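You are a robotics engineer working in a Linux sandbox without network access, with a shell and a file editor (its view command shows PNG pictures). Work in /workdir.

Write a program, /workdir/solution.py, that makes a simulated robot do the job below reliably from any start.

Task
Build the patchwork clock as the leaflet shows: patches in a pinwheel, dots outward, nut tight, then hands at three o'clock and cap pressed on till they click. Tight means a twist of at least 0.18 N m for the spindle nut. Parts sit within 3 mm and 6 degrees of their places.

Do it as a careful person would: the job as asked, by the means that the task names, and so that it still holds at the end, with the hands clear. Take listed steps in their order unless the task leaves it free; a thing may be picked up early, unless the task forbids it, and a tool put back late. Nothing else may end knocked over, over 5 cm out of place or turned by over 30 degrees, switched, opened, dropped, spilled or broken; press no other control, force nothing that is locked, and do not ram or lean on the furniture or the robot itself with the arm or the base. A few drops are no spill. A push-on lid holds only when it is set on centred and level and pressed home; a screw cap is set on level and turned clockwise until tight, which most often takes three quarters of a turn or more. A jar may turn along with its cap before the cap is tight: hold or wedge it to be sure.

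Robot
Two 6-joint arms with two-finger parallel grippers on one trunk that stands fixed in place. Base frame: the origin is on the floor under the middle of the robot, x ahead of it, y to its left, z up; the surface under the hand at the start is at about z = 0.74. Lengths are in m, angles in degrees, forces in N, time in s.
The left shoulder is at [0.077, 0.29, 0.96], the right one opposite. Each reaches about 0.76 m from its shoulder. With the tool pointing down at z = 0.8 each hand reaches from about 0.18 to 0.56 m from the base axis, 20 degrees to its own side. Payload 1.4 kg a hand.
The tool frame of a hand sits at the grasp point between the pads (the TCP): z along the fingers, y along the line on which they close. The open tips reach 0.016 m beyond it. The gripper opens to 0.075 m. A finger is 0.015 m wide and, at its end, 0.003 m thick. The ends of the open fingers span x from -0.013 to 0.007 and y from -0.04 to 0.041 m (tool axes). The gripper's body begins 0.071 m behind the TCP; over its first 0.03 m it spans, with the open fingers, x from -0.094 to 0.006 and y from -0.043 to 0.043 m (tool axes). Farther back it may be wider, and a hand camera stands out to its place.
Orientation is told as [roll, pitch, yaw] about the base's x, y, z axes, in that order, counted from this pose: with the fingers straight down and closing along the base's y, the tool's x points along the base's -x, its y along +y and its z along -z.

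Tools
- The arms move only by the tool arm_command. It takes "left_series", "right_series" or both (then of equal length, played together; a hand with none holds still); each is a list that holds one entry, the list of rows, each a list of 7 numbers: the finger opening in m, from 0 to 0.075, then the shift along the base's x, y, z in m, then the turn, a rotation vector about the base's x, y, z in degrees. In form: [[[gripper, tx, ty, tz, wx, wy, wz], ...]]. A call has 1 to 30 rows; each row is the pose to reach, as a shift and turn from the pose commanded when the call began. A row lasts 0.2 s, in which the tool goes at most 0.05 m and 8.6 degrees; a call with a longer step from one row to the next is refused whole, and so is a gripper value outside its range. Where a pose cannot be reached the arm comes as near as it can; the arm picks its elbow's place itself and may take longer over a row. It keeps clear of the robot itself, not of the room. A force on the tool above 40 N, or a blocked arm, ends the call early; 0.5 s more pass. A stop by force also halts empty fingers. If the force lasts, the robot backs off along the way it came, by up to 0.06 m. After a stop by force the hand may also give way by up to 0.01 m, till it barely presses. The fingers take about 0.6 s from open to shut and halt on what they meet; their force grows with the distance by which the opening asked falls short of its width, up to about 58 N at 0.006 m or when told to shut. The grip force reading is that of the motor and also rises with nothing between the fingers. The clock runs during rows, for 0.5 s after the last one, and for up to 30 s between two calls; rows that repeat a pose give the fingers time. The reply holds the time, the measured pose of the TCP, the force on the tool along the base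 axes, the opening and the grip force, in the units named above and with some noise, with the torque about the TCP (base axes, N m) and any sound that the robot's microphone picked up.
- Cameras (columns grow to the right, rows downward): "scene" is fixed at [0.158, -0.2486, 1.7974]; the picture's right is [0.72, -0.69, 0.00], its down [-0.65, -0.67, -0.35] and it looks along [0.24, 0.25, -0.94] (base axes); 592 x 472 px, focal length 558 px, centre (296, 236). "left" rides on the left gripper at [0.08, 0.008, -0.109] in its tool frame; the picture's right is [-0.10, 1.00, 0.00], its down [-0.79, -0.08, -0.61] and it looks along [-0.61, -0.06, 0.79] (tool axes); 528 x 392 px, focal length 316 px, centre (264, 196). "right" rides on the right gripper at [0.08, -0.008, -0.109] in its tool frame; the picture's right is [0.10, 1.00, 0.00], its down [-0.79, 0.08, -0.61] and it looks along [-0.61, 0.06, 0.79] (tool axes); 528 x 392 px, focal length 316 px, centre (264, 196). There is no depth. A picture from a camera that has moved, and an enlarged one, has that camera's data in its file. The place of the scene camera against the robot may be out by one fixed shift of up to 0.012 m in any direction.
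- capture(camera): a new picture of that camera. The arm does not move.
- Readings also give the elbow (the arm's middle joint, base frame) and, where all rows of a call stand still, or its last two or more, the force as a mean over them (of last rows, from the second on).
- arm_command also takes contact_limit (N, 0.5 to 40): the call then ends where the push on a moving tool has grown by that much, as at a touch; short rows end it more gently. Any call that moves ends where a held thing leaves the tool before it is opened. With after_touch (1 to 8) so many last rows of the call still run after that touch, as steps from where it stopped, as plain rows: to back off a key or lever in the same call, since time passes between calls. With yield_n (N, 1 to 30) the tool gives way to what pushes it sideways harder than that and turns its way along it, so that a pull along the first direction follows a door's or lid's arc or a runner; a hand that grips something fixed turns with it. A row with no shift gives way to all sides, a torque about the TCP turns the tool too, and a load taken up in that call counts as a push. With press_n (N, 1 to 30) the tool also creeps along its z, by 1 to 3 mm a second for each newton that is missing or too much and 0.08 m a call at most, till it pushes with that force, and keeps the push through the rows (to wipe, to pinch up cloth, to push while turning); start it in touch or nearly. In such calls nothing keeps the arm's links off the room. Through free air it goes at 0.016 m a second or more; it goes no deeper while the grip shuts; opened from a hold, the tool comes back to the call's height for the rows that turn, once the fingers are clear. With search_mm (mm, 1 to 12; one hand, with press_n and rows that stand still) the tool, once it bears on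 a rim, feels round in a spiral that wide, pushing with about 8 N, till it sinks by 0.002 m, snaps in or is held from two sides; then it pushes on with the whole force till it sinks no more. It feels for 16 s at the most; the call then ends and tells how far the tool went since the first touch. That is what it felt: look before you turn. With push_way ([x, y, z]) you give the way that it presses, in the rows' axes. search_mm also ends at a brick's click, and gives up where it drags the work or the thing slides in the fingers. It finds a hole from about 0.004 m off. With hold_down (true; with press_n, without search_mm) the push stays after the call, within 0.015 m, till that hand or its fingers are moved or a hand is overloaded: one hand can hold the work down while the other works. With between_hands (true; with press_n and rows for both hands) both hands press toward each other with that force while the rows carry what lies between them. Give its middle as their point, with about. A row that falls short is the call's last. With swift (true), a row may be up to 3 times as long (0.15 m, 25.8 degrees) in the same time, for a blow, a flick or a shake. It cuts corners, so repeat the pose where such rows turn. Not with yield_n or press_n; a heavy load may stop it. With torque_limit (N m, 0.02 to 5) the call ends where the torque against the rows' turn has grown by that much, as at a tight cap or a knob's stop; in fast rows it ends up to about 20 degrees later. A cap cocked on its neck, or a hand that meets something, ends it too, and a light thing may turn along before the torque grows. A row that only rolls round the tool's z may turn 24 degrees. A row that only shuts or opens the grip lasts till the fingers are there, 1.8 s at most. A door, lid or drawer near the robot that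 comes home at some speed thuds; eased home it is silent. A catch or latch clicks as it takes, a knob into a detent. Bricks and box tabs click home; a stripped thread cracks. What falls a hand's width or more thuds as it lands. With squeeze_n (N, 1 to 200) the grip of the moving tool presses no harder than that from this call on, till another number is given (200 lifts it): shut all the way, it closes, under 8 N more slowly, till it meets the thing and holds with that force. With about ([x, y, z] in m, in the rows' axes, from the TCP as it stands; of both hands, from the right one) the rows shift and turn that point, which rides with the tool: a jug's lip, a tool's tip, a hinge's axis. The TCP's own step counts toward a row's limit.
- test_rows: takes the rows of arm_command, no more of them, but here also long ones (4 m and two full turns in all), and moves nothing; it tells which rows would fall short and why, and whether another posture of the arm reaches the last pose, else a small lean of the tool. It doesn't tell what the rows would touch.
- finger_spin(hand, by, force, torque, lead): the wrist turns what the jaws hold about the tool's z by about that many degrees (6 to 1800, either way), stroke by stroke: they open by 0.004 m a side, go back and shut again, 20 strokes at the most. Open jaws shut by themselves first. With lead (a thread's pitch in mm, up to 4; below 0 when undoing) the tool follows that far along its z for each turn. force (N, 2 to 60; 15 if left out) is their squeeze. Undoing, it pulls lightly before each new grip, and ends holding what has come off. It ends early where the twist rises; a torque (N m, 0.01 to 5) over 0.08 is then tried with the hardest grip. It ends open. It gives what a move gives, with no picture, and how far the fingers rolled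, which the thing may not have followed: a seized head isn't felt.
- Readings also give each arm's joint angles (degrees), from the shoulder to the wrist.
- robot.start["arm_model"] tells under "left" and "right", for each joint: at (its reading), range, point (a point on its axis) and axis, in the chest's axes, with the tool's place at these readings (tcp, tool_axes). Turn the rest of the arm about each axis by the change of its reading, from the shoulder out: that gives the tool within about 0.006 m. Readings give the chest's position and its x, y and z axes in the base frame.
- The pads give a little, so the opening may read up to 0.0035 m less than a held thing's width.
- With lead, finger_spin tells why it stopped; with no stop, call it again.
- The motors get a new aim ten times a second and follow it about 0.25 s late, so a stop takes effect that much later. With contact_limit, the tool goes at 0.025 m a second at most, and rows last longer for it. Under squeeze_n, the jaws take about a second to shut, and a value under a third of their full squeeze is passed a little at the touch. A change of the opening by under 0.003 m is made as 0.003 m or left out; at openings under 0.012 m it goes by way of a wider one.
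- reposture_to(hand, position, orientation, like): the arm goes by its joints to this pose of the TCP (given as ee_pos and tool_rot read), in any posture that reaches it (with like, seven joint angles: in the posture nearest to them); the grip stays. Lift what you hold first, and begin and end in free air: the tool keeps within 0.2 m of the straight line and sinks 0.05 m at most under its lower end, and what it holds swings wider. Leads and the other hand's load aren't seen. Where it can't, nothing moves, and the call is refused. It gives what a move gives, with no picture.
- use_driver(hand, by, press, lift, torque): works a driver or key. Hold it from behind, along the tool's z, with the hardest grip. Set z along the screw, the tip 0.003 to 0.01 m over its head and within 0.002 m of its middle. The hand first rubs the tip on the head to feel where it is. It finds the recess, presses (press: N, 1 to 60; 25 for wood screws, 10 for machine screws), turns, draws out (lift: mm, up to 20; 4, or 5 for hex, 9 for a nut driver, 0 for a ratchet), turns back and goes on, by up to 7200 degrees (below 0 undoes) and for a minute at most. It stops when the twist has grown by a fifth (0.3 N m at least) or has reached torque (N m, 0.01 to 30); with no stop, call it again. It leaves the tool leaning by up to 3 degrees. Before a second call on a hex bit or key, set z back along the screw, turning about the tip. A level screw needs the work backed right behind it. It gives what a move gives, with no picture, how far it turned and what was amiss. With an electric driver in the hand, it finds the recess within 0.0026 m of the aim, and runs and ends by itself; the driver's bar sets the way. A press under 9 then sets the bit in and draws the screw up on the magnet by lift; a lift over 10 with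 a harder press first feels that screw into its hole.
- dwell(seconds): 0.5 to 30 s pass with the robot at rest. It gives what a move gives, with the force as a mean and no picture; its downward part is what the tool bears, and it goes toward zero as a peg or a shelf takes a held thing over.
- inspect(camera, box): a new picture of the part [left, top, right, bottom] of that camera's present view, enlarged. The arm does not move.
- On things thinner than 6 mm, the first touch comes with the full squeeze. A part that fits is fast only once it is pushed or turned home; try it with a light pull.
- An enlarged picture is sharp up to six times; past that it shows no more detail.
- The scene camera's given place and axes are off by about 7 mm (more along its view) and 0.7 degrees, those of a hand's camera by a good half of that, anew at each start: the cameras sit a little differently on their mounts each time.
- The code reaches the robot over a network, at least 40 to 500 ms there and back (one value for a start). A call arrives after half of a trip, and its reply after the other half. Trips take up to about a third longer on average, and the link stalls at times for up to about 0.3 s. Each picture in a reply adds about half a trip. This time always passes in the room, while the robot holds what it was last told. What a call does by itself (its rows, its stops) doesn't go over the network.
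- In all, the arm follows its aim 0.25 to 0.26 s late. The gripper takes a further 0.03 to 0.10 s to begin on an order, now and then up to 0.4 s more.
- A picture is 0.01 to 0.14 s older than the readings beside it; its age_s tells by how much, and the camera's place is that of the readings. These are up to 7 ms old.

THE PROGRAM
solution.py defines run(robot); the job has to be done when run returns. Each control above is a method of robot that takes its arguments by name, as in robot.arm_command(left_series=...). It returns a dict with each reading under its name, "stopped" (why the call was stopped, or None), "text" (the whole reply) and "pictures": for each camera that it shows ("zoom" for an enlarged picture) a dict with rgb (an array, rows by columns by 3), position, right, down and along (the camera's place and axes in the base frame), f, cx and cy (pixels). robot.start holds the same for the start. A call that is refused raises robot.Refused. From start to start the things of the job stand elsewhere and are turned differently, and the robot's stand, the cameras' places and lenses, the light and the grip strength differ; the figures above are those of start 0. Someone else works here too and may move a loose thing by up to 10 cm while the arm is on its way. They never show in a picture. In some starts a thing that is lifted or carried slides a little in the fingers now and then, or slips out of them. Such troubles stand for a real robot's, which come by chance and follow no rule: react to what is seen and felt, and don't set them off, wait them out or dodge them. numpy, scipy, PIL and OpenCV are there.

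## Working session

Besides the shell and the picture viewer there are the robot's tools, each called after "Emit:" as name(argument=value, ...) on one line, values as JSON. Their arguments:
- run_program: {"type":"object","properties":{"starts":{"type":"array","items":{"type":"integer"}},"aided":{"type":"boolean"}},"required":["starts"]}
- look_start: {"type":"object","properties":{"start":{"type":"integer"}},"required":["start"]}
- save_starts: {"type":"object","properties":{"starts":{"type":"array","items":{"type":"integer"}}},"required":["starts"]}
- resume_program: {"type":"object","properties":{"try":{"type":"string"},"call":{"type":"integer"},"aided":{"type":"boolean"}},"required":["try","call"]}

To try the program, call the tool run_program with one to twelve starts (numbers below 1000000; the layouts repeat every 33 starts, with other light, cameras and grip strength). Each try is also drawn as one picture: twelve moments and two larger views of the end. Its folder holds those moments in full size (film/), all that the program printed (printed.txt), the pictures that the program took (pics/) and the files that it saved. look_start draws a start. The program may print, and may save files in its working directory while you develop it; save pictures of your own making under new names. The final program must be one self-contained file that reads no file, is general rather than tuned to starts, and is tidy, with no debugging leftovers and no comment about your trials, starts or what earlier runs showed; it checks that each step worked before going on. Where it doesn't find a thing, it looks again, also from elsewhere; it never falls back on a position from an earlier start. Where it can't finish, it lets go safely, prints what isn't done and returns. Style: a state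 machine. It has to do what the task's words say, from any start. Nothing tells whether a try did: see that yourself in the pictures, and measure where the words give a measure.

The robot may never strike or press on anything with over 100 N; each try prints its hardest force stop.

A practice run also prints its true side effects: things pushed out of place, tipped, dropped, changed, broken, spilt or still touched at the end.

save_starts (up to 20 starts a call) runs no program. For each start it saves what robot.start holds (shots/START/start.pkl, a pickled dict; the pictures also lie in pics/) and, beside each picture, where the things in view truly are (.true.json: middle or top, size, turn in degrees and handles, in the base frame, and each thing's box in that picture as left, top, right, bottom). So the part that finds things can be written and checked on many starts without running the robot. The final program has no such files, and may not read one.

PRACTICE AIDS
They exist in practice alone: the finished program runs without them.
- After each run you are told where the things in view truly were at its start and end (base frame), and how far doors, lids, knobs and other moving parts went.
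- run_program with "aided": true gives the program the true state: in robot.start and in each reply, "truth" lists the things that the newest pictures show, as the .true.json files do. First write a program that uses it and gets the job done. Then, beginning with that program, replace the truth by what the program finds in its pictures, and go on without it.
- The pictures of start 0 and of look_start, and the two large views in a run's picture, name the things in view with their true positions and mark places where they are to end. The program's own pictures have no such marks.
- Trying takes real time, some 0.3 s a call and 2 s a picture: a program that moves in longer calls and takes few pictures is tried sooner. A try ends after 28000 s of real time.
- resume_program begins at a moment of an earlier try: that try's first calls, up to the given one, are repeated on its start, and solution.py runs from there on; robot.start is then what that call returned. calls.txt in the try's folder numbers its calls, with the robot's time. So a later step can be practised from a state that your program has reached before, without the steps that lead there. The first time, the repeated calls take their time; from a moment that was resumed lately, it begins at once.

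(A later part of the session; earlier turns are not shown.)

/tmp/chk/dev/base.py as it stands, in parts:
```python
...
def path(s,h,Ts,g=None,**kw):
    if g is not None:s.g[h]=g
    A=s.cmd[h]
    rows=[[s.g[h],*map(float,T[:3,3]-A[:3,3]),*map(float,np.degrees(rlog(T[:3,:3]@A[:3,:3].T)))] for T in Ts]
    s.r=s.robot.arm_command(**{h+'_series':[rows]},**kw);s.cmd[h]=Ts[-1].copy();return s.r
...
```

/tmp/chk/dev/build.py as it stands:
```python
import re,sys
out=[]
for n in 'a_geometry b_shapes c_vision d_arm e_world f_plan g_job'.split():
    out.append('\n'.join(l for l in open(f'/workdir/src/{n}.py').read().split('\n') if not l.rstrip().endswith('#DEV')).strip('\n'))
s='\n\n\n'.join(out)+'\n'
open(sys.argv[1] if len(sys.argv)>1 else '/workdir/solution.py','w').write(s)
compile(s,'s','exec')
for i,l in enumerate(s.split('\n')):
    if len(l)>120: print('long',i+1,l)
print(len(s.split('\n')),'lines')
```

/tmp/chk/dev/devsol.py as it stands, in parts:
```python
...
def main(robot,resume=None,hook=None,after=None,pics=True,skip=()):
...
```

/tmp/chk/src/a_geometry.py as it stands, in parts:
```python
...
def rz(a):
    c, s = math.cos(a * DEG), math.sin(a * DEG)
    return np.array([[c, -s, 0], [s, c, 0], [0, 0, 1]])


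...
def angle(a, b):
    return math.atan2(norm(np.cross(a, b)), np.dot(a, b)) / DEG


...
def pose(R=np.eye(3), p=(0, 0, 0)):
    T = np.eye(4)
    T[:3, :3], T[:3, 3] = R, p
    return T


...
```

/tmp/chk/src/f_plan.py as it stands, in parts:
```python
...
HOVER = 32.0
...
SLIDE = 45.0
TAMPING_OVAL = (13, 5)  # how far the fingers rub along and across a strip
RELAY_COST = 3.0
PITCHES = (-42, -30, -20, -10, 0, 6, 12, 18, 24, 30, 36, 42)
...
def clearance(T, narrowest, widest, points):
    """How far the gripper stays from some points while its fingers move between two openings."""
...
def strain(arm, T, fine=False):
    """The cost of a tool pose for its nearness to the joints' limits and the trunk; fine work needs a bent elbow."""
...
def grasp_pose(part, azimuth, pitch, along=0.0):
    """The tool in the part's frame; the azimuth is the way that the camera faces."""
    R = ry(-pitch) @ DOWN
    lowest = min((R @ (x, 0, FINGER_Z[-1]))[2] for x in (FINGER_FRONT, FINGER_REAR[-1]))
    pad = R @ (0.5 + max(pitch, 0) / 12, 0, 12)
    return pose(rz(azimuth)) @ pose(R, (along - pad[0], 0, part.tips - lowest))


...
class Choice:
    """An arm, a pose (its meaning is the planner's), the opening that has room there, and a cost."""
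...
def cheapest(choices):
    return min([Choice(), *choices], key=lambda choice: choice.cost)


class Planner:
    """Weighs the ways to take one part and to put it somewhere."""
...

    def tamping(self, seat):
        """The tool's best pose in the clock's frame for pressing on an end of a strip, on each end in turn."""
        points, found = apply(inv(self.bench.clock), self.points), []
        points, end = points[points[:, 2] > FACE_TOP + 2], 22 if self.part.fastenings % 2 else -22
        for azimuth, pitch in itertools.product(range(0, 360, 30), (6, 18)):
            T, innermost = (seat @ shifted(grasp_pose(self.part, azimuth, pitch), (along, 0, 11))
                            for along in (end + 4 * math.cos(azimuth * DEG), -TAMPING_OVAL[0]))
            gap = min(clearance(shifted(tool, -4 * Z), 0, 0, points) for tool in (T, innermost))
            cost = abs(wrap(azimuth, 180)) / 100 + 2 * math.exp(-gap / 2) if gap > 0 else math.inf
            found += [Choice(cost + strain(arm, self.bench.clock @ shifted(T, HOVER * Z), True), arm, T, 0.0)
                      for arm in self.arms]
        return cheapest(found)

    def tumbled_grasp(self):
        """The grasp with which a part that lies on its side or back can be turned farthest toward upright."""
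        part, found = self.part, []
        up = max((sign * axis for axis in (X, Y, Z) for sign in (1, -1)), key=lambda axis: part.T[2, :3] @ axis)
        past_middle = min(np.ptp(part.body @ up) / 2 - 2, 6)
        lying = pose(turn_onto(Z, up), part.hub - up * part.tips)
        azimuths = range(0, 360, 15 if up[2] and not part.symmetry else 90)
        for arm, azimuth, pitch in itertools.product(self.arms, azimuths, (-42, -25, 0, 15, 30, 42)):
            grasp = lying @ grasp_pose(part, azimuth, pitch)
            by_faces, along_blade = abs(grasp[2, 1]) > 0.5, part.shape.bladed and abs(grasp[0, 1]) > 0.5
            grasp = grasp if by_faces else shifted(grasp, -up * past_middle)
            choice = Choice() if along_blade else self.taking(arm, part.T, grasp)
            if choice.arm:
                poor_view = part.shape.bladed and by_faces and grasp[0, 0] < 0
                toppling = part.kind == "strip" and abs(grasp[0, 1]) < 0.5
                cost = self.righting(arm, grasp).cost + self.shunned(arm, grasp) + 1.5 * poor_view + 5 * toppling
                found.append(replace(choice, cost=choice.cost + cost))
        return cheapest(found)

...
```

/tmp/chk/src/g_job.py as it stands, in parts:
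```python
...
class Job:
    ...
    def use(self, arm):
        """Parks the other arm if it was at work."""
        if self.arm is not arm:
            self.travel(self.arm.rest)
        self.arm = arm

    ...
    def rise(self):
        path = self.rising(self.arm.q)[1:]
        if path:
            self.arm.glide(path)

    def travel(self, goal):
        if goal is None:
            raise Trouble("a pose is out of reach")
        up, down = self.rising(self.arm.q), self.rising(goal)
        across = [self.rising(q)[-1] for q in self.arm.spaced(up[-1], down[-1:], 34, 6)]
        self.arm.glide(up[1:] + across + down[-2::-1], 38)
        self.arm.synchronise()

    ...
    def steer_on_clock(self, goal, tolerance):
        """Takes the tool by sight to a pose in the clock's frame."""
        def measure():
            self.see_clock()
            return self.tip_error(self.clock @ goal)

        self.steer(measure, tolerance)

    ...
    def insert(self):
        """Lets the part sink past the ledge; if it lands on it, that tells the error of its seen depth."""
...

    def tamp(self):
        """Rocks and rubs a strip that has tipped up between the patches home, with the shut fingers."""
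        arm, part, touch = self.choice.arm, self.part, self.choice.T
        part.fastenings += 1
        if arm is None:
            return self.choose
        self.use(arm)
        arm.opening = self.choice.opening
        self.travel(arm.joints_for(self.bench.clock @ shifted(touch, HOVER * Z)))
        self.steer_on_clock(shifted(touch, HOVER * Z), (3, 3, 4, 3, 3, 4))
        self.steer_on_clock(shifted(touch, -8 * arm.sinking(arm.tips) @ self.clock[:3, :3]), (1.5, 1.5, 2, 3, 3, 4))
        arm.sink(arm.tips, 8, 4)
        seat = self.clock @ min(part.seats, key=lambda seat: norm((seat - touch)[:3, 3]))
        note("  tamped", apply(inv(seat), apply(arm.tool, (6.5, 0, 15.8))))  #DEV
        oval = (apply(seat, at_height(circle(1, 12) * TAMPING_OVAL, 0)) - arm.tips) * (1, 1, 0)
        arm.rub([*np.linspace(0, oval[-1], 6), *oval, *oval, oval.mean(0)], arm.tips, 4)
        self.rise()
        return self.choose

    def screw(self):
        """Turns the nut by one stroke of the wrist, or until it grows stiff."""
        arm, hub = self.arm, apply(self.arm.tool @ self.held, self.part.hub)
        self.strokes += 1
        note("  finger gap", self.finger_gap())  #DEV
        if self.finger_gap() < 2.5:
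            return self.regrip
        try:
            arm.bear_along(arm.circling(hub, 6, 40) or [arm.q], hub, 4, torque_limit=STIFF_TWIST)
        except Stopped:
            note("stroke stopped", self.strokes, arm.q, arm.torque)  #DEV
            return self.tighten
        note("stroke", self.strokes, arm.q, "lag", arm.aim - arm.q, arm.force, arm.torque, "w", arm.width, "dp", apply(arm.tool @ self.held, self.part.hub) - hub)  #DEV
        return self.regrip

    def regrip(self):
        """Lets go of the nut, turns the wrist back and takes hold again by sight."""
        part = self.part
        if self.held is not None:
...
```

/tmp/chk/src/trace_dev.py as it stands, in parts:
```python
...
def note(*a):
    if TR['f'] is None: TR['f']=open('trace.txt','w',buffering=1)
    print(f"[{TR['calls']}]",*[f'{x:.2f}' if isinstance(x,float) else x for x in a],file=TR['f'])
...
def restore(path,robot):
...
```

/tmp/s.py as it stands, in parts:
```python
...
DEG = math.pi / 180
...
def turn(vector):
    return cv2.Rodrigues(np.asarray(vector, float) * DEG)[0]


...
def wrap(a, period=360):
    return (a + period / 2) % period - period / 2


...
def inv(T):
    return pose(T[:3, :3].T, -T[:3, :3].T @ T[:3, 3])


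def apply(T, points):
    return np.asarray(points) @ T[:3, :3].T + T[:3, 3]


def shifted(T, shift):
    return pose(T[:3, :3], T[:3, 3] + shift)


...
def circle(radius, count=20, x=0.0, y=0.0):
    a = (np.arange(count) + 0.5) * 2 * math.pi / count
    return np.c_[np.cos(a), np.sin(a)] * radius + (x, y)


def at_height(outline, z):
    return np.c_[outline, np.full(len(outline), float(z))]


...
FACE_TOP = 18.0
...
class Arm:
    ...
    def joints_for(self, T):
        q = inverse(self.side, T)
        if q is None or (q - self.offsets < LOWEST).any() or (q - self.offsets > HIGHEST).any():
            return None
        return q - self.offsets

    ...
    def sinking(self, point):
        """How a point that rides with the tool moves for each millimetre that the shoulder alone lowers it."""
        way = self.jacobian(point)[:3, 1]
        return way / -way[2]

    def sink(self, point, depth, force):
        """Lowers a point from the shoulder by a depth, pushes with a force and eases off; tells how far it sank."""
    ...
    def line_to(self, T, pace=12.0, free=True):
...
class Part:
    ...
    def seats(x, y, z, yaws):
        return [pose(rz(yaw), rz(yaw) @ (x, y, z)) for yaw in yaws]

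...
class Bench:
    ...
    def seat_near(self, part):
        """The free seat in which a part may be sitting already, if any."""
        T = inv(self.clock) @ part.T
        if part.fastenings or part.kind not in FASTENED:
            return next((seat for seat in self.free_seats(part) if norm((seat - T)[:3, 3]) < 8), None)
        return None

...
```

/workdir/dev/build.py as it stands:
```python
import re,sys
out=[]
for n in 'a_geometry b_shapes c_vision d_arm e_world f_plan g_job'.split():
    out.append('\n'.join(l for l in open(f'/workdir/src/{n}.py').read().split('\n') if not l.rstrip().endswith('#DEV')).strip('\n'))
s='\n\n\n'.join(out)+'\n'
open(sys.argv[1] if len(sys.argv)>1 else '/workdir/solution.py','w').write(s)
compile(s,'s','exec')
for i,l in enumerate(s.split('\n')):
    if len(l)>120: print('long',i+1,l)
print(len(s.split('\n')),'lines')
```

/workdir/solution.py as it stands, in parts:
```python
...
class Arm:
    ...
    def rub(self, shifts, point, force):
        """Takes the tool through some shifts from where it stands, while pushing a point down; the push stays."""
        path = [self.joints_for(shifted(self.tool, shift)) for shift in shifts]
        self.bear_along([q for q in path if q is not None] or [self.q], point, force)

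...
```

```bash
cd /workdir && python3 - <<'E'
import re
p='src/f_plan.py'; s=open(p).read()
a=s.index('    def tamping(self, seat):'); b=s.index('    def tumbled_grasp(self):')
s=s[:a]+'''    def tamping(self, seat):
        """The tool's best first pose in the clock's frame for working a strip home, from each end in turn."""
        points, found = apply(inv(self.bench.clock), self.points), []
        points, ends = points[points[:, 2] > FACE_TOP + 2], ROCKING if self.part.fastenings % 2 else SHOVING
        for azimuth, pitch in itertools.product(range(-150, 181, 30), (6, 18, 30)):
            grasp = shifted(grasp_pose(self.part, azimuth, pitch), (4 * math.cos(azimuth * DEG), 0, 10))
            T, last = (seat @ shifted(grasp, along * X) for along in ends)
            gap = min(clearance(shifted(tool, -3 * Z), 0, 0, points) for tool in (T, last))
            cost = (abs(wrap(azimuth, 180)) + abs(azimuth) / 2) / 100 + 2 * math.exp(-gap / 2) if gap > 0 else math.inf
            found += [Choice(cost + strain(arm, self.bench.clock @ shifted(T, HOVER * Z), True), arm, T, 0.0)
                      for arm in self.arms]
        return cheapest(found)

'''+s[b:]
s=s.replace('''TAMPING_OVAL = (13, 5)  # how far the fingers rub along and across a strip
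''','''SHOVING, ROCKING = (50, 24), (-22, 13)  # between which places along a strip the fingers move to work it home
RUBBING_OVAL = (13, 5)  # how far they rub along and across it
''')
open(p,'w').write(s)
p='src/g_job.py'; s=open(p).read()
a=s.index('    def tamp(self):'); b=s.index('    def screw(self):')
s=s[:a]+'''    def tamp(self):
        """Brings the shut fingers over a strip that has tipped up between the patches."""
        arm, part = self.choice.arm, self.part
        part.fastenings += 1
        if arm is None:
            return self.choose
        hover = shifted(self.choice.T, HOVER * Z)
        self.use(arm)
        arm.opening = self.choice.opening
        self.travel(arm.joints_for(self.bench.clock @ hover))
        self.steer_on_clock(hover, (3, 3, 4, 3, 3, 4))
        return self.shove if part.fastenings % 2 else self.rock

    def shove(self):
        """Pushes the strip inward by its raised outer end; the fingers pass over it as it drops."""
        arm, seat = self.arm, self.bench.seat_near(self.part)
        self.steer_on_clock(self.choice.T, (1.5, 1.5, 1, 3, 3, 4))
        arm.line_to(shifted(arm.tool, -np.ptp(SHOVING) * (self.clock @ seat)[:3, 0]), 3, free=False)
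        note("  shoved", apply(inv(self.clock @ seat), apply(arm.tool, (0, 0, 15.8))))  #DEV
        arm.sink(arm.tips, 4, 4)
        self.rise()
        return self.choose

    def rock(self):
        """Presses the strip's inner end down, and rubs on it so that its tenon finds the pocket."""
        arm = self.arm
        above = shifted(self.choice.T, -9 * arm.sinking(arm.tips) @ self.clock[:3, :3])
        self.steer_on_clock(above, (1.5, 1.5, 2, 3, 3, 4))
        arm.sink(arm.tips, 8, 4)
        seat = self.clock @ self.bench.seat_near(self.part)
        note("  tamped", apply(inv(seat), apply(arm.tool, (6.5, 0, 15.8))))  #DEV
        oval = (apply(seat, at_height(circle(1, 12) * RUBBING_OVAL, 0)) - arm.tips) * (1, 1, 0)
        arm.rub([*np.linspace(0, oval[-1], 6), *oval, *oval, oval.mean(0)], arm.tips, 4)
        self.rise()
        return self.choose

'''+s[b:]
open(p,'w').write(s)
E
python3 dev/build.py /tmp/s.py; grep -n TAMPING src/*.py
cat > dev/stub_333.py <<'E'
import sys; sys.path.insert(0,'/workdir/dev')
from devsol import *
def run(robot):
    def hook(job,state):
        if state.__name__ in ('tamp','choose','shove','rock'):
            note('TRUTH',[(t['centre'],t['tilt']) for t in job.robot.capture(camera='scene')['truth'] if t['name'] in('hour strip','clock board')])
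        if TR.get('t0') and job.part is not None and job.part.kind=='hand' or TR['calls']>450: raise StopIteration
        if state.__name__=='tamp': TR['t0']=1
    def after(job,state):
        P=job.bench.parts
        for p in P[:10]: p.seat=p.seats[0]
        for i in range(4): P[1+i].seat=P[1+i].seats[i]
        P[9].fastenings=1; job.strokes=10; job.part=P[9]
        job.run(state)
    for c in('left','right'): robot.start['pictures'][c]=robot.capture(camera=c)['pictures'][c]
    main(robot,hook=hook,after=after)
E
cp dev/stub_333.py solution.py; sed -n 1144,1150p runs/072_start333/calls.txt; wc -l runs/066_start309/calls.txt; tail -2 runs/066_start309/trace.txt
```

```text
2595 lines
1144 1589.9 s arm_command
1145 1591.2 s arm_command
1146 1591.3 s capture
1147 1591.8 s inspect
1148 1597.1 s arm_command
1149 1598.0 s reposture_to
1150 1598.2 s capture
1377 runs/066_start309/calls.txt
[433] VERDICT BAD seen 13 ['strip 4.2/0/8', 'hand 320.7/-120/0', 'cap 289.3/0/0']
[433]   truth patch 1.0/0/0 patch 0.5/0/0 patch 0.4/0/0 patch 1.0/0/0 strip 0.6/0/0 strip 0.4/0/0 strip 0.5/0/0 strip 4.2/0/8 square 1.2/-1/0 nut 0.7/0/0 hand 0.6/0/0 hand 320.7/-120/0 cap 289.3/0/0
```

Emit:
resume_program(try="072_start333", call=1146, aided=true)

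```text
start 333: the program ran to its end; ended at 1895 s after 226 calls; force stops 0; side effects: none; picture: runs/073_start333/film.png
truly, at the start (base frame, m): clock board middle [0.504, 0.044, 0.782], turned -99.0 degrees; clock patch middle [0.415, 0.215, 0.758], turned 0.0 degrees; clock patch middle [0.415, 0.315, 0.758], turned -90.0 degrees; clock patch middle [0.561, 0.211, 0.758], turned -113.0 degrees; clock patch middle [0.496, 0.34, 0.758], turned -106.0 degrees; hour strip middle [0.566, -0.09, 0.753], turned 48.0 degrees; hour strip middle [0.55, -0.152, 0.753], turned -90.0 degrees; hour strip middle [0.55, -0.208, 0.753], turned -90.0 degrees; hour strip middle [0.576, -0.257, 0.753], turned -97.0 degrees; centre square middle [0.475, -0.134, 0.755], turned -40.0 degrees; spindle nut middle [0.46, -0.18, 0.75], turned 180.0 degrees; hour hand middle [0.416, -0.108, 0.754], turned 45.0 degrees; minute hand middle [0.355, -0.235, 0.745], turned 93.0 degrees; spindle cap middle [0.46, -0.25, 0.752], turned 180.0 degrees; patch board middle [0.465, 0.265, 0.743], turned -90.0 degrees; clock parts board middle [0.48, -0.18, 0.746], turned -90.0 degrees
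truly, at the end (base frame, m): clock board middle [0.502, 0.043, 0.782], turned -99.0 degrees; clock patch middle [0.537, 0.079, 0.776], turned -99.0 degrees; clock patch middle [0.524, -0.001, 0.776], turned 172.0 degrees; clock patch middle [0.444, 0.011, 0.776], turned 81.0 degrees; clock patch middle [0.457, 0.091, 0.776], turned -9.0 degrees; hour strip middle [0.484, 0.005, 0.771], turned 171.0 degrees; hour strip middle [0.45, 0.051, 0.771], turned 81.0 degrees; hour strip middle [0.497, 0.085, 0.771], turned -9.0 degrees; hour strip middle [0.53, 0.039, 0.771], turned -99.0 degrees; centre square middle [0.491, 0.046, 0.779], turned -10.0 degrees; spindle nut middle [0.49, 0.045, 0.792], turned 144.0 degrees; hour hand middle [0.416, -0.108, 0.754], turned 45.0 degrees; minute hand middle [0.355, -0.235, 0.745], turned 93.0 degrees; spindle cap middle [0.46, -0.25, 0.752], turned 180.0 degrees; patch board middle [0.465, 0.265, 0.743], turned -90.0 degrees; clock parts board middle [0.48, -0.18, 0.746], turned -90.0 degrees
```

```bash
cd /workdir && sed -n '/STATE tamp/,$p' runs/073_start333/trace.txt | cut -c1-230 | head -50; ls runs/073_start333/ck | tail -12 | tr '\n' ' '
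```

```text
[201] STATE tamp t 1861.00 cpu 49.86
[202] TRUTH [([0.502, 0.043, 0.782], 0), ([0.484, 0.002, 0.775], 9), ([0.45, 0.051, 0.771], 0), ([0.497, 0.085, 0.771], 0), ([0.53, 0.039, 0.771], 0)]
[207]   steer [ 3.94 -3.37  0.87 -1.61  0.01 -0.58]
[209]   steer [ 2.59 -1.56 -0.53 -0.82  0.06 -0.4 ]
[209] STATE shove t 1876.90 cpu 50.41
[210] TRUTH [([0.502, 0.043, 0.782], 0), ([0.484, 0.002, 0.775], 9), ([0.45, 0.051, 0.771], 0), ([0.497, 0.085, 0.771], 0), ([0.53, 0.039, 0.771], 0)]
[211]   steer [  2.53  -2.21 -32.51  -0.86   0.19  -0.43]
[213]   steer [-0.01  1.5   0.19  0.89 -0.47  0.16]
[214]   shoved [35.26 -0.09 14.28]
[215]   sank 4 4 [-0.08  0.66  0.1  -0.07 -0.03  0.02] [-2.37  0.6  -6.24] [ 0.9 -1.3  5. ]
[217] STATE choose t 1888.30 cpu 50.97
[218] TRUTH [([0.502, 0.043, 0.782], 0), ([0.484, 0.005, 0.771], 0), ([0.45, 0.051, 0.771], 0), ([0.497, 0.085, 0.771], 0), ([0.53, 0.039, 0.771], 0)]
[218] PART strip 4 2
[218] STATE verify t 1888.30 cpu 50.98
[218] STATE plan t 1888.30 cpu 50.98
[222] RESULT strip 4 True 0.94 0.46 [ 0.28  0.06 -0.4   0.59  0.13  0.12]
[222] STATE choose t 1893.30 cpu 51.23
[223] TRUTH [([0.502, 0.043, 0.782], 0), ([0.484, 0.005, 0.771], 0), ([0.45, 0.051, 0.771], 0), ([0.497, 0.085, 0.771], 0), ([0.53, 0.039, 0.771], 0)]
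[223] PART hour hand 2
[223] STATE verify t 1893.30 cpu 51.24
[223] END 1893.30
[224] VERDICT BAD seen 13 ['hand 160.1/144/18', 'hand 328.0/-168/90', 'cap 305.3/0/0']
[224]   truth patch 0.7/0/0 patch 0.5/1/0 patch 0.3/0/0 patch 0.6/0/0 strip 0.2/0/0 strip 0.3/0/0 strip 0.5/0/0 strip 0.5/0/0 square 1.4/-1/0 nut 0.5/0/0 hand 160.1/144/18 hand 328.0/-168/90 cap 305.3/0/0
0137_review.pkl 0137_verify.pkl 0174_choose.pkl 0175_plan.pkl 0175_verify.pkl 0201_tamp.pkl 0209_shove.pkl 0217_choose.pkl 0218_plan.pkl 0218_verify.pkl 0222_choose.pkl 0223_verify.pkl 
```

```bash
cd /workdir && sed -i 's/SHOVING, ROCKING = (50, 24), (-22, 13)/SHOVING, ROCKING = (49, 20), (-22, 13)/' src/f_plan.py && grep -n " 186[01]\.[0-9] s" runs/073_start333/calls.txt; grep -n " 185[67]\.[0-9] s" runs/066_start309/calls.txt
cat > solution.py <<'E'
import sys; sys.path.insert(0,'/workdir/dev')
from devsol import *
def run(robot):
    def hook(job,state):
        if state.__name__ in ('tamp','choose'):
            note('TRUTH',[(t['centre'],t['tilt']) for t in job.robot.capture(camera='scene')['truth'] if t['name'] in('hour strip','clock board')])
        if job.bench.parts[4].seat is not None or TR['calls']>420: raise StopIteration
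    is333=robot.start['time_s']>1859
    def after(job,state):
        job.choice=Planner(job.bench,job.arms[is333:],job.part).tamping(job.part.seats[3])
        note('CHOICE',job.choice.arm and job.choice.arm.name,job.choice.cost,job.choice.arm and inv(job.part.seats[3])@job.choice.T)
        job.run(state)
    main(robot,resume='/workdir/runs/073_start333/ck/0201_tamp.pkl' if is333 else '/workdir/runs/066_start309/ck/0200_tamp.pkl',after=after,hook=hook)
E
cat > dev/k8.py <<'E'
import sys; sys.path.insert(0,'/workdir/dev')
from devsol import *
job,_=restore('/workdir/runs/073_start333/ck/0201_tamp.pkl',None)
P=job.bench.parts
for hands in (0,1):
  if hands:
    for p in P[10:]: p.seat=p.seats[0]; p.T=None
  for place in [(490,45),(440,-3),(500,156),(430,156),(345,34)]:
    job.bench.clock=pose(rz(0),(*place,770)); out=[]
    for f in (0,1):
        job.part.fastenings=f
        for k in range(4):
            c=Planner(job.bench,job.arms,job.part).tamping(job.part.seats[k])
            if c.arm is None: out.append('-'); continue
            G=inv(job.part.seats[k])@c.T
            out.append(f"{c.arm.name[0]}{math.degrees(math.atan2(-G[1,0],-G[0,0])):.0f}/{angle(G[:3,2],-Z):.0f}({c.cost:.1f})")
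        out.append('|')
    print(hands,place,*out)
E
python3 dev/k8.py
```

```text
1346:1346 1860.2 s arm_command
1347:1347 1861.0 s reposture_to
1348:1348 1861.2 s capture
1349:1349 1861.6 s inspect
1142:1142 1856.6 s reposture_to
1143:1143 1856.9 s capture
1144:1144 1857.7 s inspect
0 (490, 45) l-30/30(0.9) l-0/6(0.4) r-30/6(0.8) l30/30(0.6) | l-0/18(1.7) l-0/6(2.5) l90/30(3.2) l-0/18(1.9) |
0 (440, -3) r-0/30(0.2) r0/30(0.2) r-30/6(0.6) l0/30(0.3) | r-0/18(1.5) r-0/18(1.5) r-30/6(2.7) l-0/18(1.6) |
0 (500, 156) l-0/30(0.1) l-0/6(0.0) l180/18(0.9) l0/30(0.1) | l-0/6(1.4) l-0/6(0.7) l90/30(3.2) l-0/6(0.7) |
0 (430, 156) l-0/30(0.0) l-0/6(0.0) l180/6(0.9) l0/30(0.0) | l-0/6(0.5) l-0/6(0.7) l90/30(3.2) l-0/6(0.5) |
0 (345, 34) l-0/30(0.0) r0/30(0.0) r-30/30(1.4) l0/30(0.0) | l-0/6(0.5) r-0/6(0.6) r-30/6(2.2) l-0/6(0.5) |
1 (490, 45) - l-0/6(0.4) r-30/6(0.8) r60/30(1.0) | - l-0/6(2.5) - - |
1 (440, -3) - r0/30(0.2) r-30/6(0.6) r30/6(0.5) | - r-0/6(2.1) r-30/6(2.7) - |
1 (500, 156) - l-0/6(0.0) l180/18(0.9) l-0/18(0.3) | - l-0/6(0.7) - - |
1 (430, 156) - l-0/6(0.0) l60/6(0.9) l-0/6(0.0) | - l-0/6(0.7) - - |
1 (345, 34) - r0/30(0.0) r-30/30(1.4) l-0/18(0.1) | - r-0/6(0.6) r-30/6(2.2) - |
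```

Emit:
resume_program(try="073_start333", call=1349, aided=true)

```text
start 333: the program ran to its end; ended at 1890 s after 22 calls; force stops 0; side effects: none; picture: runs/074_start333/film.png
truly, at the start (base frame, m): clock board middle [0.504, 0.044, 0.782], turned -99.0 degrees; clock patch middle [0.415, 0.215, 0.758], turned 0.0 degrees; clock patch middle [0.415, 0.315, 0.758], turned -90.0 degrees; clock patch middle [0.561, 0.211, 0.758], turned -113.0 degrees; clock patch middle [0.496, 0.34, 0.758], turned -106.0 degrees; hour strip middle [0.566, -0.09, 0.753], turned 48.0 degrees; hour strip middle [0.55, -0.152, 0.753], turned -90.0 degrees; hour strip middle [0.55, -0.208, 0.753], turned -90.0 degrees; hour strip middle [0.576, -0.257, 0.753], turned -97.0 degrees; centre square middle [0.475, -0.134, 0.755], turned -40.0 degrees; spindle nut middle [0.46, -0.18, 0.75], turned 180.0 degrees; hour hand middle [0.416, -0.108, 0.754], turned 45.0 degrees; minute hand middle [0.355, -0.235, 0.745], turned 93.0 degrees; spindle cap middle [0.46, -0.25, 0.752], turned 180.0 degrees; patch board middle [0.465, 0.265, 0.743], turned -90.0 degrees; clock parts board middle [0.48, -0.18, 0.746], turned -90.0 degrees
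truly, at the end (base frame, m): clock board middle [0.502, 0.043, 0.782], turned -99.0 degrees; clock patch middle [0.537, 0.079, 0.776], turned -99.0 degrees; clock patch middle [0.524, -0.001, 0.776], turned 172.0 degrees; clock patch middle [0.444, 0.011, 0.776], turned 81.0 degrees; clock patch middle [0.457, 0.091, 0.776], turned -9.0 degrees; hour strip middle [0.484, 0.005, 0.771], turned 171.0 degrees; hour strip middle [0.45, 0.051, 0.771], turned 81.0 degrees; hour strip middle [0.497, 0.085, 0.771], turned -9.0 degrees; hour strip middle [0.53, 0.039, 0.771], turned -99.0 degrees; centre square middle [0.491, 0.046, 0.779], turned -10.0 degrees; spindle nut middle [0.49, 0.045, 0.792], turned 144.0 degrees; hour hand middle [0.416, -0.108, 0.754], turned 45.0 degrees; minute hand middle [0.355, -0.235, 0.745], turned 93.0 degrees; clock parts board middle [0.48, -0.18, 0.746], turned -90.0 degrees; patch board middle [0.465, 0.265, 0.743], turned -90.0 degrees; clock leaflet middle [0.776, -0.055, 0.873], turned -82.0 degrees
```

Emit:
resume_program(try="066_start309", call=1144, aided=true)

```text
start 309: the program ran to its end; ended at 1989 s after 71 calls; force stops 0; side effects: none; picture: runs/075_start309/film.png
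truly, at the start (base frame, m): clock board middle [0.45, 0.05, 0.782], turned -91.0 degrees; clock patch middle [0.413, 0.246, 0.758], turned -19.0 degrees; clock patch middle [0.282, 0.303, 0.752], turned -89.0 degrees; clock patch middle [0.548, 0.205, 0.758], turned 117.0 degrees; clock patch middle [0.518, 0.325, 0.758], turned 93.0 degrees; hour strip middle [0.532, -0.146, 0.753], turned 38.0 degrees; hour strip middle [0.584, -0.266, 0.753], turned -178.0 degrees; hour strip middle [0.55, -0.208, 0.753], turned -90.0 degrees; hour strip middle [0.526, -0.267, 0.753], turned 131.0 degrees; centre square middle [0.437, -0.078, 0.755], turned -98.0 degrees; spindle nut middle [0.473, -0.161, 0.75], turned 15.0 degrees; hour hand middle [0.385, -0.114, 0.757], turned -90.0 degrees; minute hand middle [0.34, -0.239, 0.745], turned 148.0 degrees; spindle cap middle [0.454, -0.231, 0.752], turned -70.0 degrees; patch board middle [0.456, 0.262, 0.743], turned -95.0 degrees; clock parts board middle [0.48, -0.18, 0.746], turned -90.0 degrees
truly, at the end (base frame, m): clock board middle [0.449, 0.048, 0.782], turned -92.0 degrees; clock patch middle [0.478, 0.088, 0.776], turned -92.0 degrees; clock patch middle [0.476, 0.007, 0.776], turned 178.0 degrees; clock patch middle [0.395, 0.009, 0.776], turned 88.0 degrees; clock patch middle [0.397, 0.09, 0.776], turned -2.0 degrees; hour strip middle [0.396, 0.05, 0.771], turned 88.0 degrees; hour strip middle [0.438, 0.089, 0.771], turned -2.0 degrees; hour strip middle [0.477, 0.047, 0.771], turned -92.0 degrees; hour strip middle [0.436, 0.008, 0.771], turned 178.0 degrees; centre square middle [0.436, 0.049, 0.779], turned -93.0 degrees; spindle nut middle [0.437, 0.048, 0.792], turned 88.0 degrees; hour hand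 middle [0.385, -0.114, 0.757], turned -90.0 degrees; minute hand middle [0.34, -0.239, 0.745], turned 148.0 degrees; spindle cap middle [0.454, -0.231, 0.752], turned -70.0 degrees; patch board middle [0.456, 0.262, 0.743], turned -95.0 degrees; clock parts board middle [0.48, -0.18, 0.746], turned -90.0 degrees
```

```bash
cd /workdir && for r in runs/074* runs/075*; do echo == $r; grep -v "RESULT\|PART\|verify\|plan" $r/trace.txt | cut -c1-200 | head -48; done
```

```text
== runs/074_start333
[201] CHOICE right 0.71 [[-0.86 -0.5   0.09 52.24]
 [-0.5   0.87  0.05 -0.13]
 [-0.1   0.   -0.99 27.89]
 [ 0.    0.    0.    1.  ]]
[201] STATE tamp t 0.00 cpu 0.52
[202] TRUTH [([0.502, 0.043, 0.782], 0), ([0.484, 0.002, 0.775], 9), ([0.45, 0.051, 0.771], 0), ([0.497, 0.085, 0.771], 0), ([0.53, 0.039, 0.771], 0)]
[203]    KEY right joints allow a turn about the tool's z of [10.0, -70.0]
[205]   steer [-0.92  1.01 -4.46  0.57  0.65  0.21]
[207]   steer [1.04 1.12 0.59 0.48 0.1  0.16]
[207] STATE shove t 1868.30 cpu 0.93
[208]   steer [  0.73   0.89 -31.51   0.53   0.06   0.2 ]
[210]   steer [ 2.33  0.51  1.54  0.36 -0.9  -0.32]
[212]   steer [ 0.82  0.44  0.64 -1.42 -1.55 -0.09]
[213]   shoved [24.8   3.1  16.15]
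[214]   sank 4 4 [-0.07  1.05  0.02 -0.05 -0.09 -0.01] [-2.17 -2.27 -8.94] [-0.4  0.2  3.8]
[216] STATE choose t 1883.00 cpu 1.56
[217] TRUTH [([0.502, 0.043, 0.782], 0), ([0.484, 0.005, 0.771], 0), ([0.45, 0.051, 0.771], 0), ([0.497, 0.085, 0.771], 0), ([0.53, 0.039, 0.771], 0)]
[221] STATE choose t 1889.20 cpu 1.82
[222] TRUTH [([0.502, 0.043, 0.782], 0), ([0.484, 0.005, 0.771], 0), ([0.45, 0.051, 0.771], 0), ([0.497, 0.085, 0.771], 0), ([0.53, 0.039, 0.771], 0)]
[222] END 1889.20
[223] VERDICT BAD seen 12 ['hand 160.1/144/18', 'hand 328.0/-168/90']
[223]   truth patch 0.7/0/0 patch 0.5/1/0 patch 0.3/0/0 patch 0.6/0/0 strip 0.2/0/0 strip 0.3/0/0 strip 0.5/0/0 strip 0.5/0/0 square 1.4/-1/0 nut 0.5/0/0 hand 160.1/144/18 hand 328.0/-168/90
== runs/075_start309
[200] CHOICE left 0.03 [[-0.87  0.    0.5  49.6 ]
 [-0.    1.    0.   -0.  ]
 [-0.5   0.   -0.87 28.43]
 [ 0.    0.    0.    1.  ]]
[200] STATE tamp t 0.00 cpu 1.31
[201] TRUTH [([0.449, 0.048, 0.782], 0), ([0.396, 0.05, 0.771], 0), ([0.438, 0.089, 0.771], 0), ([0.477, 0.047, 0.771], 0), ([0.436, 0.009, 0.775], 8)]
[202]    KEY right joints allow a turn about the tool's z of [150.0, -100.0]
[204]    KEY left joints allow a turn about the tool's z of [70.0, -170.0]
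[206]   steer [ 3.72 -4.2   2.08 -1.24 -0.27  0.11]
[208]   steer [-0.14 -0.53  1.13 -0.36  0.42 -0.38]
[208] STATE shove t 1874.40 cpu 1.84
[209]   steer [ -0.29  -0.9  -30.89  -0.35   0.44  -0.41]
[211]   steer [ 2.14 -0.19  0.9  -0.36 -0.59  0.36]
[213]   steer [ 1.95 -0.4   0.96 -0.44 -0.55  0.34]
[215]   steer [ 0.51 -0.22  0.83 -0.43 -0.18  0.29]
[216]   shoved [29.98  0.19 11.95]
[217]   sank 4 4 [-0.08  0.32  0.06 -0.13  0.01 -0.  ] [-1.01 -0.02 -2.73] [-0.1  1.2  6.2]
[219] STATE choose t 1893.00 cpu 2.90
[220] TRUTH [([0.449, 0.048, 0.782], 0), ([0.396, 0.05, 0.771], 0), ([0.438, 0.089, 0.771], 0), ([0.477, 0.047, 0.771], 0), ([0.436, 0.009, 0.775], 8)]
[246] STATE tamp t 1942.70 cpu 4.59
[247] TRUTH [([0.449, 0.048, 0.782], 0), ([0.396, 0.05, 0.771], 0), ([0.438, 0.089, 0.771], 0), ([0.477, 0.047, 0.771], 0), ([0.436, 0.009, 0.775], 8)]
[252]   steer [ 3.18  0.84  0.6  -0.98 -0.56 -0.03]
[254]   steer [ 0.61  0.12  0.44 -1.2   0.2  -0.1 ]
[254] STATE rock t 1960.10 cpu 5.06
[255]   steer [  2.89  -1.99 -22.53  -1.28   0.21  -0.08]
[257]   steer [ 2.05 -1.74  0.6  -0.31 -0.41 -0.17]
[259]   steer [ 0.28 -0.34  0.71 -0.01 -0.   -0.22]
[260]   sank 8 4 [-0.08  1.59  0.09 -0.09 -0.11  0.02] [ -4.25   2.23 -12.57] [0.  0.4 3.8]
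[261]   tamped [-23.7   -2.22   8.78]
[264] STATE choose t 1981.00 cpu 5.74
[265] TRUTH [([0.449, 0.048, 0.782], 0), ([0.396, 0.05, 0.771], 0), ([0.438, 0.089, 0.771], 0), ([0.477, 0.047, 0.771], 0), ([0.436, 0.008, 0.771], 0)]
[269] STATE choose t 1986.10 cpu 6.01
[270] TRUTH [([0.449, 0.048, 0.782], 0), ([0.396, 0.05, 0.771], 0), ([0.438, 0.089, 0.771], 0), ([0.477, 0.047, 0.771], 0), ([0.436, 0.008, 0.771], 0)]
[270] END 1986.10
[271] VERDICT BAD seen 13 ['hand 159.7/2/0', 'hand 320.7/-120/0', 'cap 289.3/0/0']
[271]   truth patch 1.0/0/0 patch 0.5/0/0 patch 0.4/0/0 patch 1.0/0/0 strip 0.6/0/0 strip 0.4/0/0 strip 0.5/0/0 strip 0.4/0/0 square 1.2/-1/0 nut 0.7/0/0 hand 159.7/2/0 hand 320.7/-120/0 cap 289.3/0/0
```

```bash
cd /workdir && python3 dev/build.py && cp solution.py dev/sol_076.py && tar czf src_ctx14b.tgz src; diff dev/sol_072.py solution.py; python3 -m pyflakes solution.py 2>&1 | head
```

```text
2595 lines
1517c1517,1518
< TAMPING_OVAL = (13, 5)  # how far the fingers rub along and across a strip
---
> SHOVING, ROCKING = (49, 20), (-22, 13)  # between which places along a strip the fingers move to work it home
> RUBBING_OVAL = (13, 5)  # how far they rub along and across it
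1744c1745
<         """The tool's best pose in the clock's frame for pressing on an end of a strip, on each end in turn."""
---
>         """The tool's best first pose in the clock's frame for working a strip home, from each end in turn."""
1746,1751c1747,1752
<         points, end = points[points[:, 2] > FACE_TOP + 2], 22 if self.part.fastenings % 2 else -22
<         for azimuth, pitch in itertools.product(range(0, 360, 30), (6, 18)):
<             T, innermost = (seat @ shifted(grasp_pose(self.part, azimuth, pitch), (along, 0, 11))
<                             for along in (end + 4 * math.cos(azimuth * DEG), -TAMPING_OVAL[0]))
<             gap = min(clearance(shifted(tool, -4 * Z), 0, 0, points) for tool in (T, innermost))
<             cost = abs(wrap(azimuth, 180)) / 100 + 2 * math.exp(-gap / 2) if gap > 0 else math.inf
---
>         points, ends = points[points[:, 2] > FACE_TOP + 2], ROCKING if self.part.fastenings % 2 else SHOVING
>         for azimuth, pitch in itertools.product(range(-150, 181, 30), (6, 18, 30)):
>             grasp = shifted(grasp_pose(self.part, azimuth, pitch), (4 * math.cos(azimuth * DEG), 0, 10))
>             T, last = (seat @ shifted(grasp, along * X) for along in ends)
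>             gap = min(clearance(shifted(tool, -3 * Z), 0, 0, points) for tool in (T, last))
>             cost = (abs(wrap(azimuth, 180)) + abs(azimuth) / 2) / 100 + 2 * math.exp(-gap / 2) if gap > 0 else math.inf
2423,2424c2424,2425
<         """Rocks and rubs a strip that has tipped up between the patches home, with the shut fingers."""
<         arm, part, touch = self.choice.arm, self.part, self.choice.T
---
>         """Brings the shut fingers over a strip that has tipped up between the patches."""
>         arm, part = self.choice.arm, self.part
2427a2429
>         hover = shifted(self.choice.T, HOVER * Z)
2430,2432c2432,2449
<         self.travel(arm.joints_for(self.bench.clock @ shifted(touch, HOVER * Z)))
<         self.steer_on_clock(shifted(touch, HOVER * Z), (3, 3, 4, 3, 3, 4))
<         self.steer_on_clock(shifted(touch, -8 * arm.sinking(arm.tips) @ self.clock[:3, :3]), (1.5, 1.5, 2, 3, 3, 4))
---
>         self.travel(arm.joints_for(self.bench.clock @ hover))
>         self.steer_on_clock(hover, (3, 3, 4, 3, 3, 4))
>         return self.shove if part.fastenings % 2 else self.rock
> 
>     def shove(self):
>         """Pushes the strip inward by its raised outer end; the fingers pass over it as it drops."""
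>         arm, seat = self.arm, self.bench.seat_near(self.part)
>         self.steer_on_clock(self.choice.T, (1.5, 1.5, 1, 3, 3, 4))
>         arm.line_to(shifted(arm.tool, -np.ptp(SHOVING) * (self.clock @ seat)[:3, 0]), 3, free=False)
>         arm.sink(arm.tips, 4, 4)
>         self.rise()
>         return self.choose
> 
>     def rock(self):
>         """Presses the strip's inner end down, and rubs on it so that its tenon finds the pocket."""
>         arm = self.arm
>         above = shifted(self.choice.T, -9 * arm.sinking(arm.tips) @ self.clock[:3, :3])
>         self.steer_on_clock(above, (1.5, 1.5, 2, 3, 3, 4))
2434,2435c2451,2452
<         seat = self.clock @ min(part.seats, key=lambda seat: norm((seat - touch)[:3, 3]))
<         oval = (apply(seat, at_height(circle(1, 12) * TAMPING_OVAL, 0)) - arm.tips) * (1, 1, 0)
---
>         seat = self.clock @ self.bench.seat_near(self.part)
>         oval = (apply(seat, at_height(circle(1, 12) * RUBBING_OVAL, 0)) - arm.tips) * (1, 1, 0)
python3.13: No module named pyflakes
```

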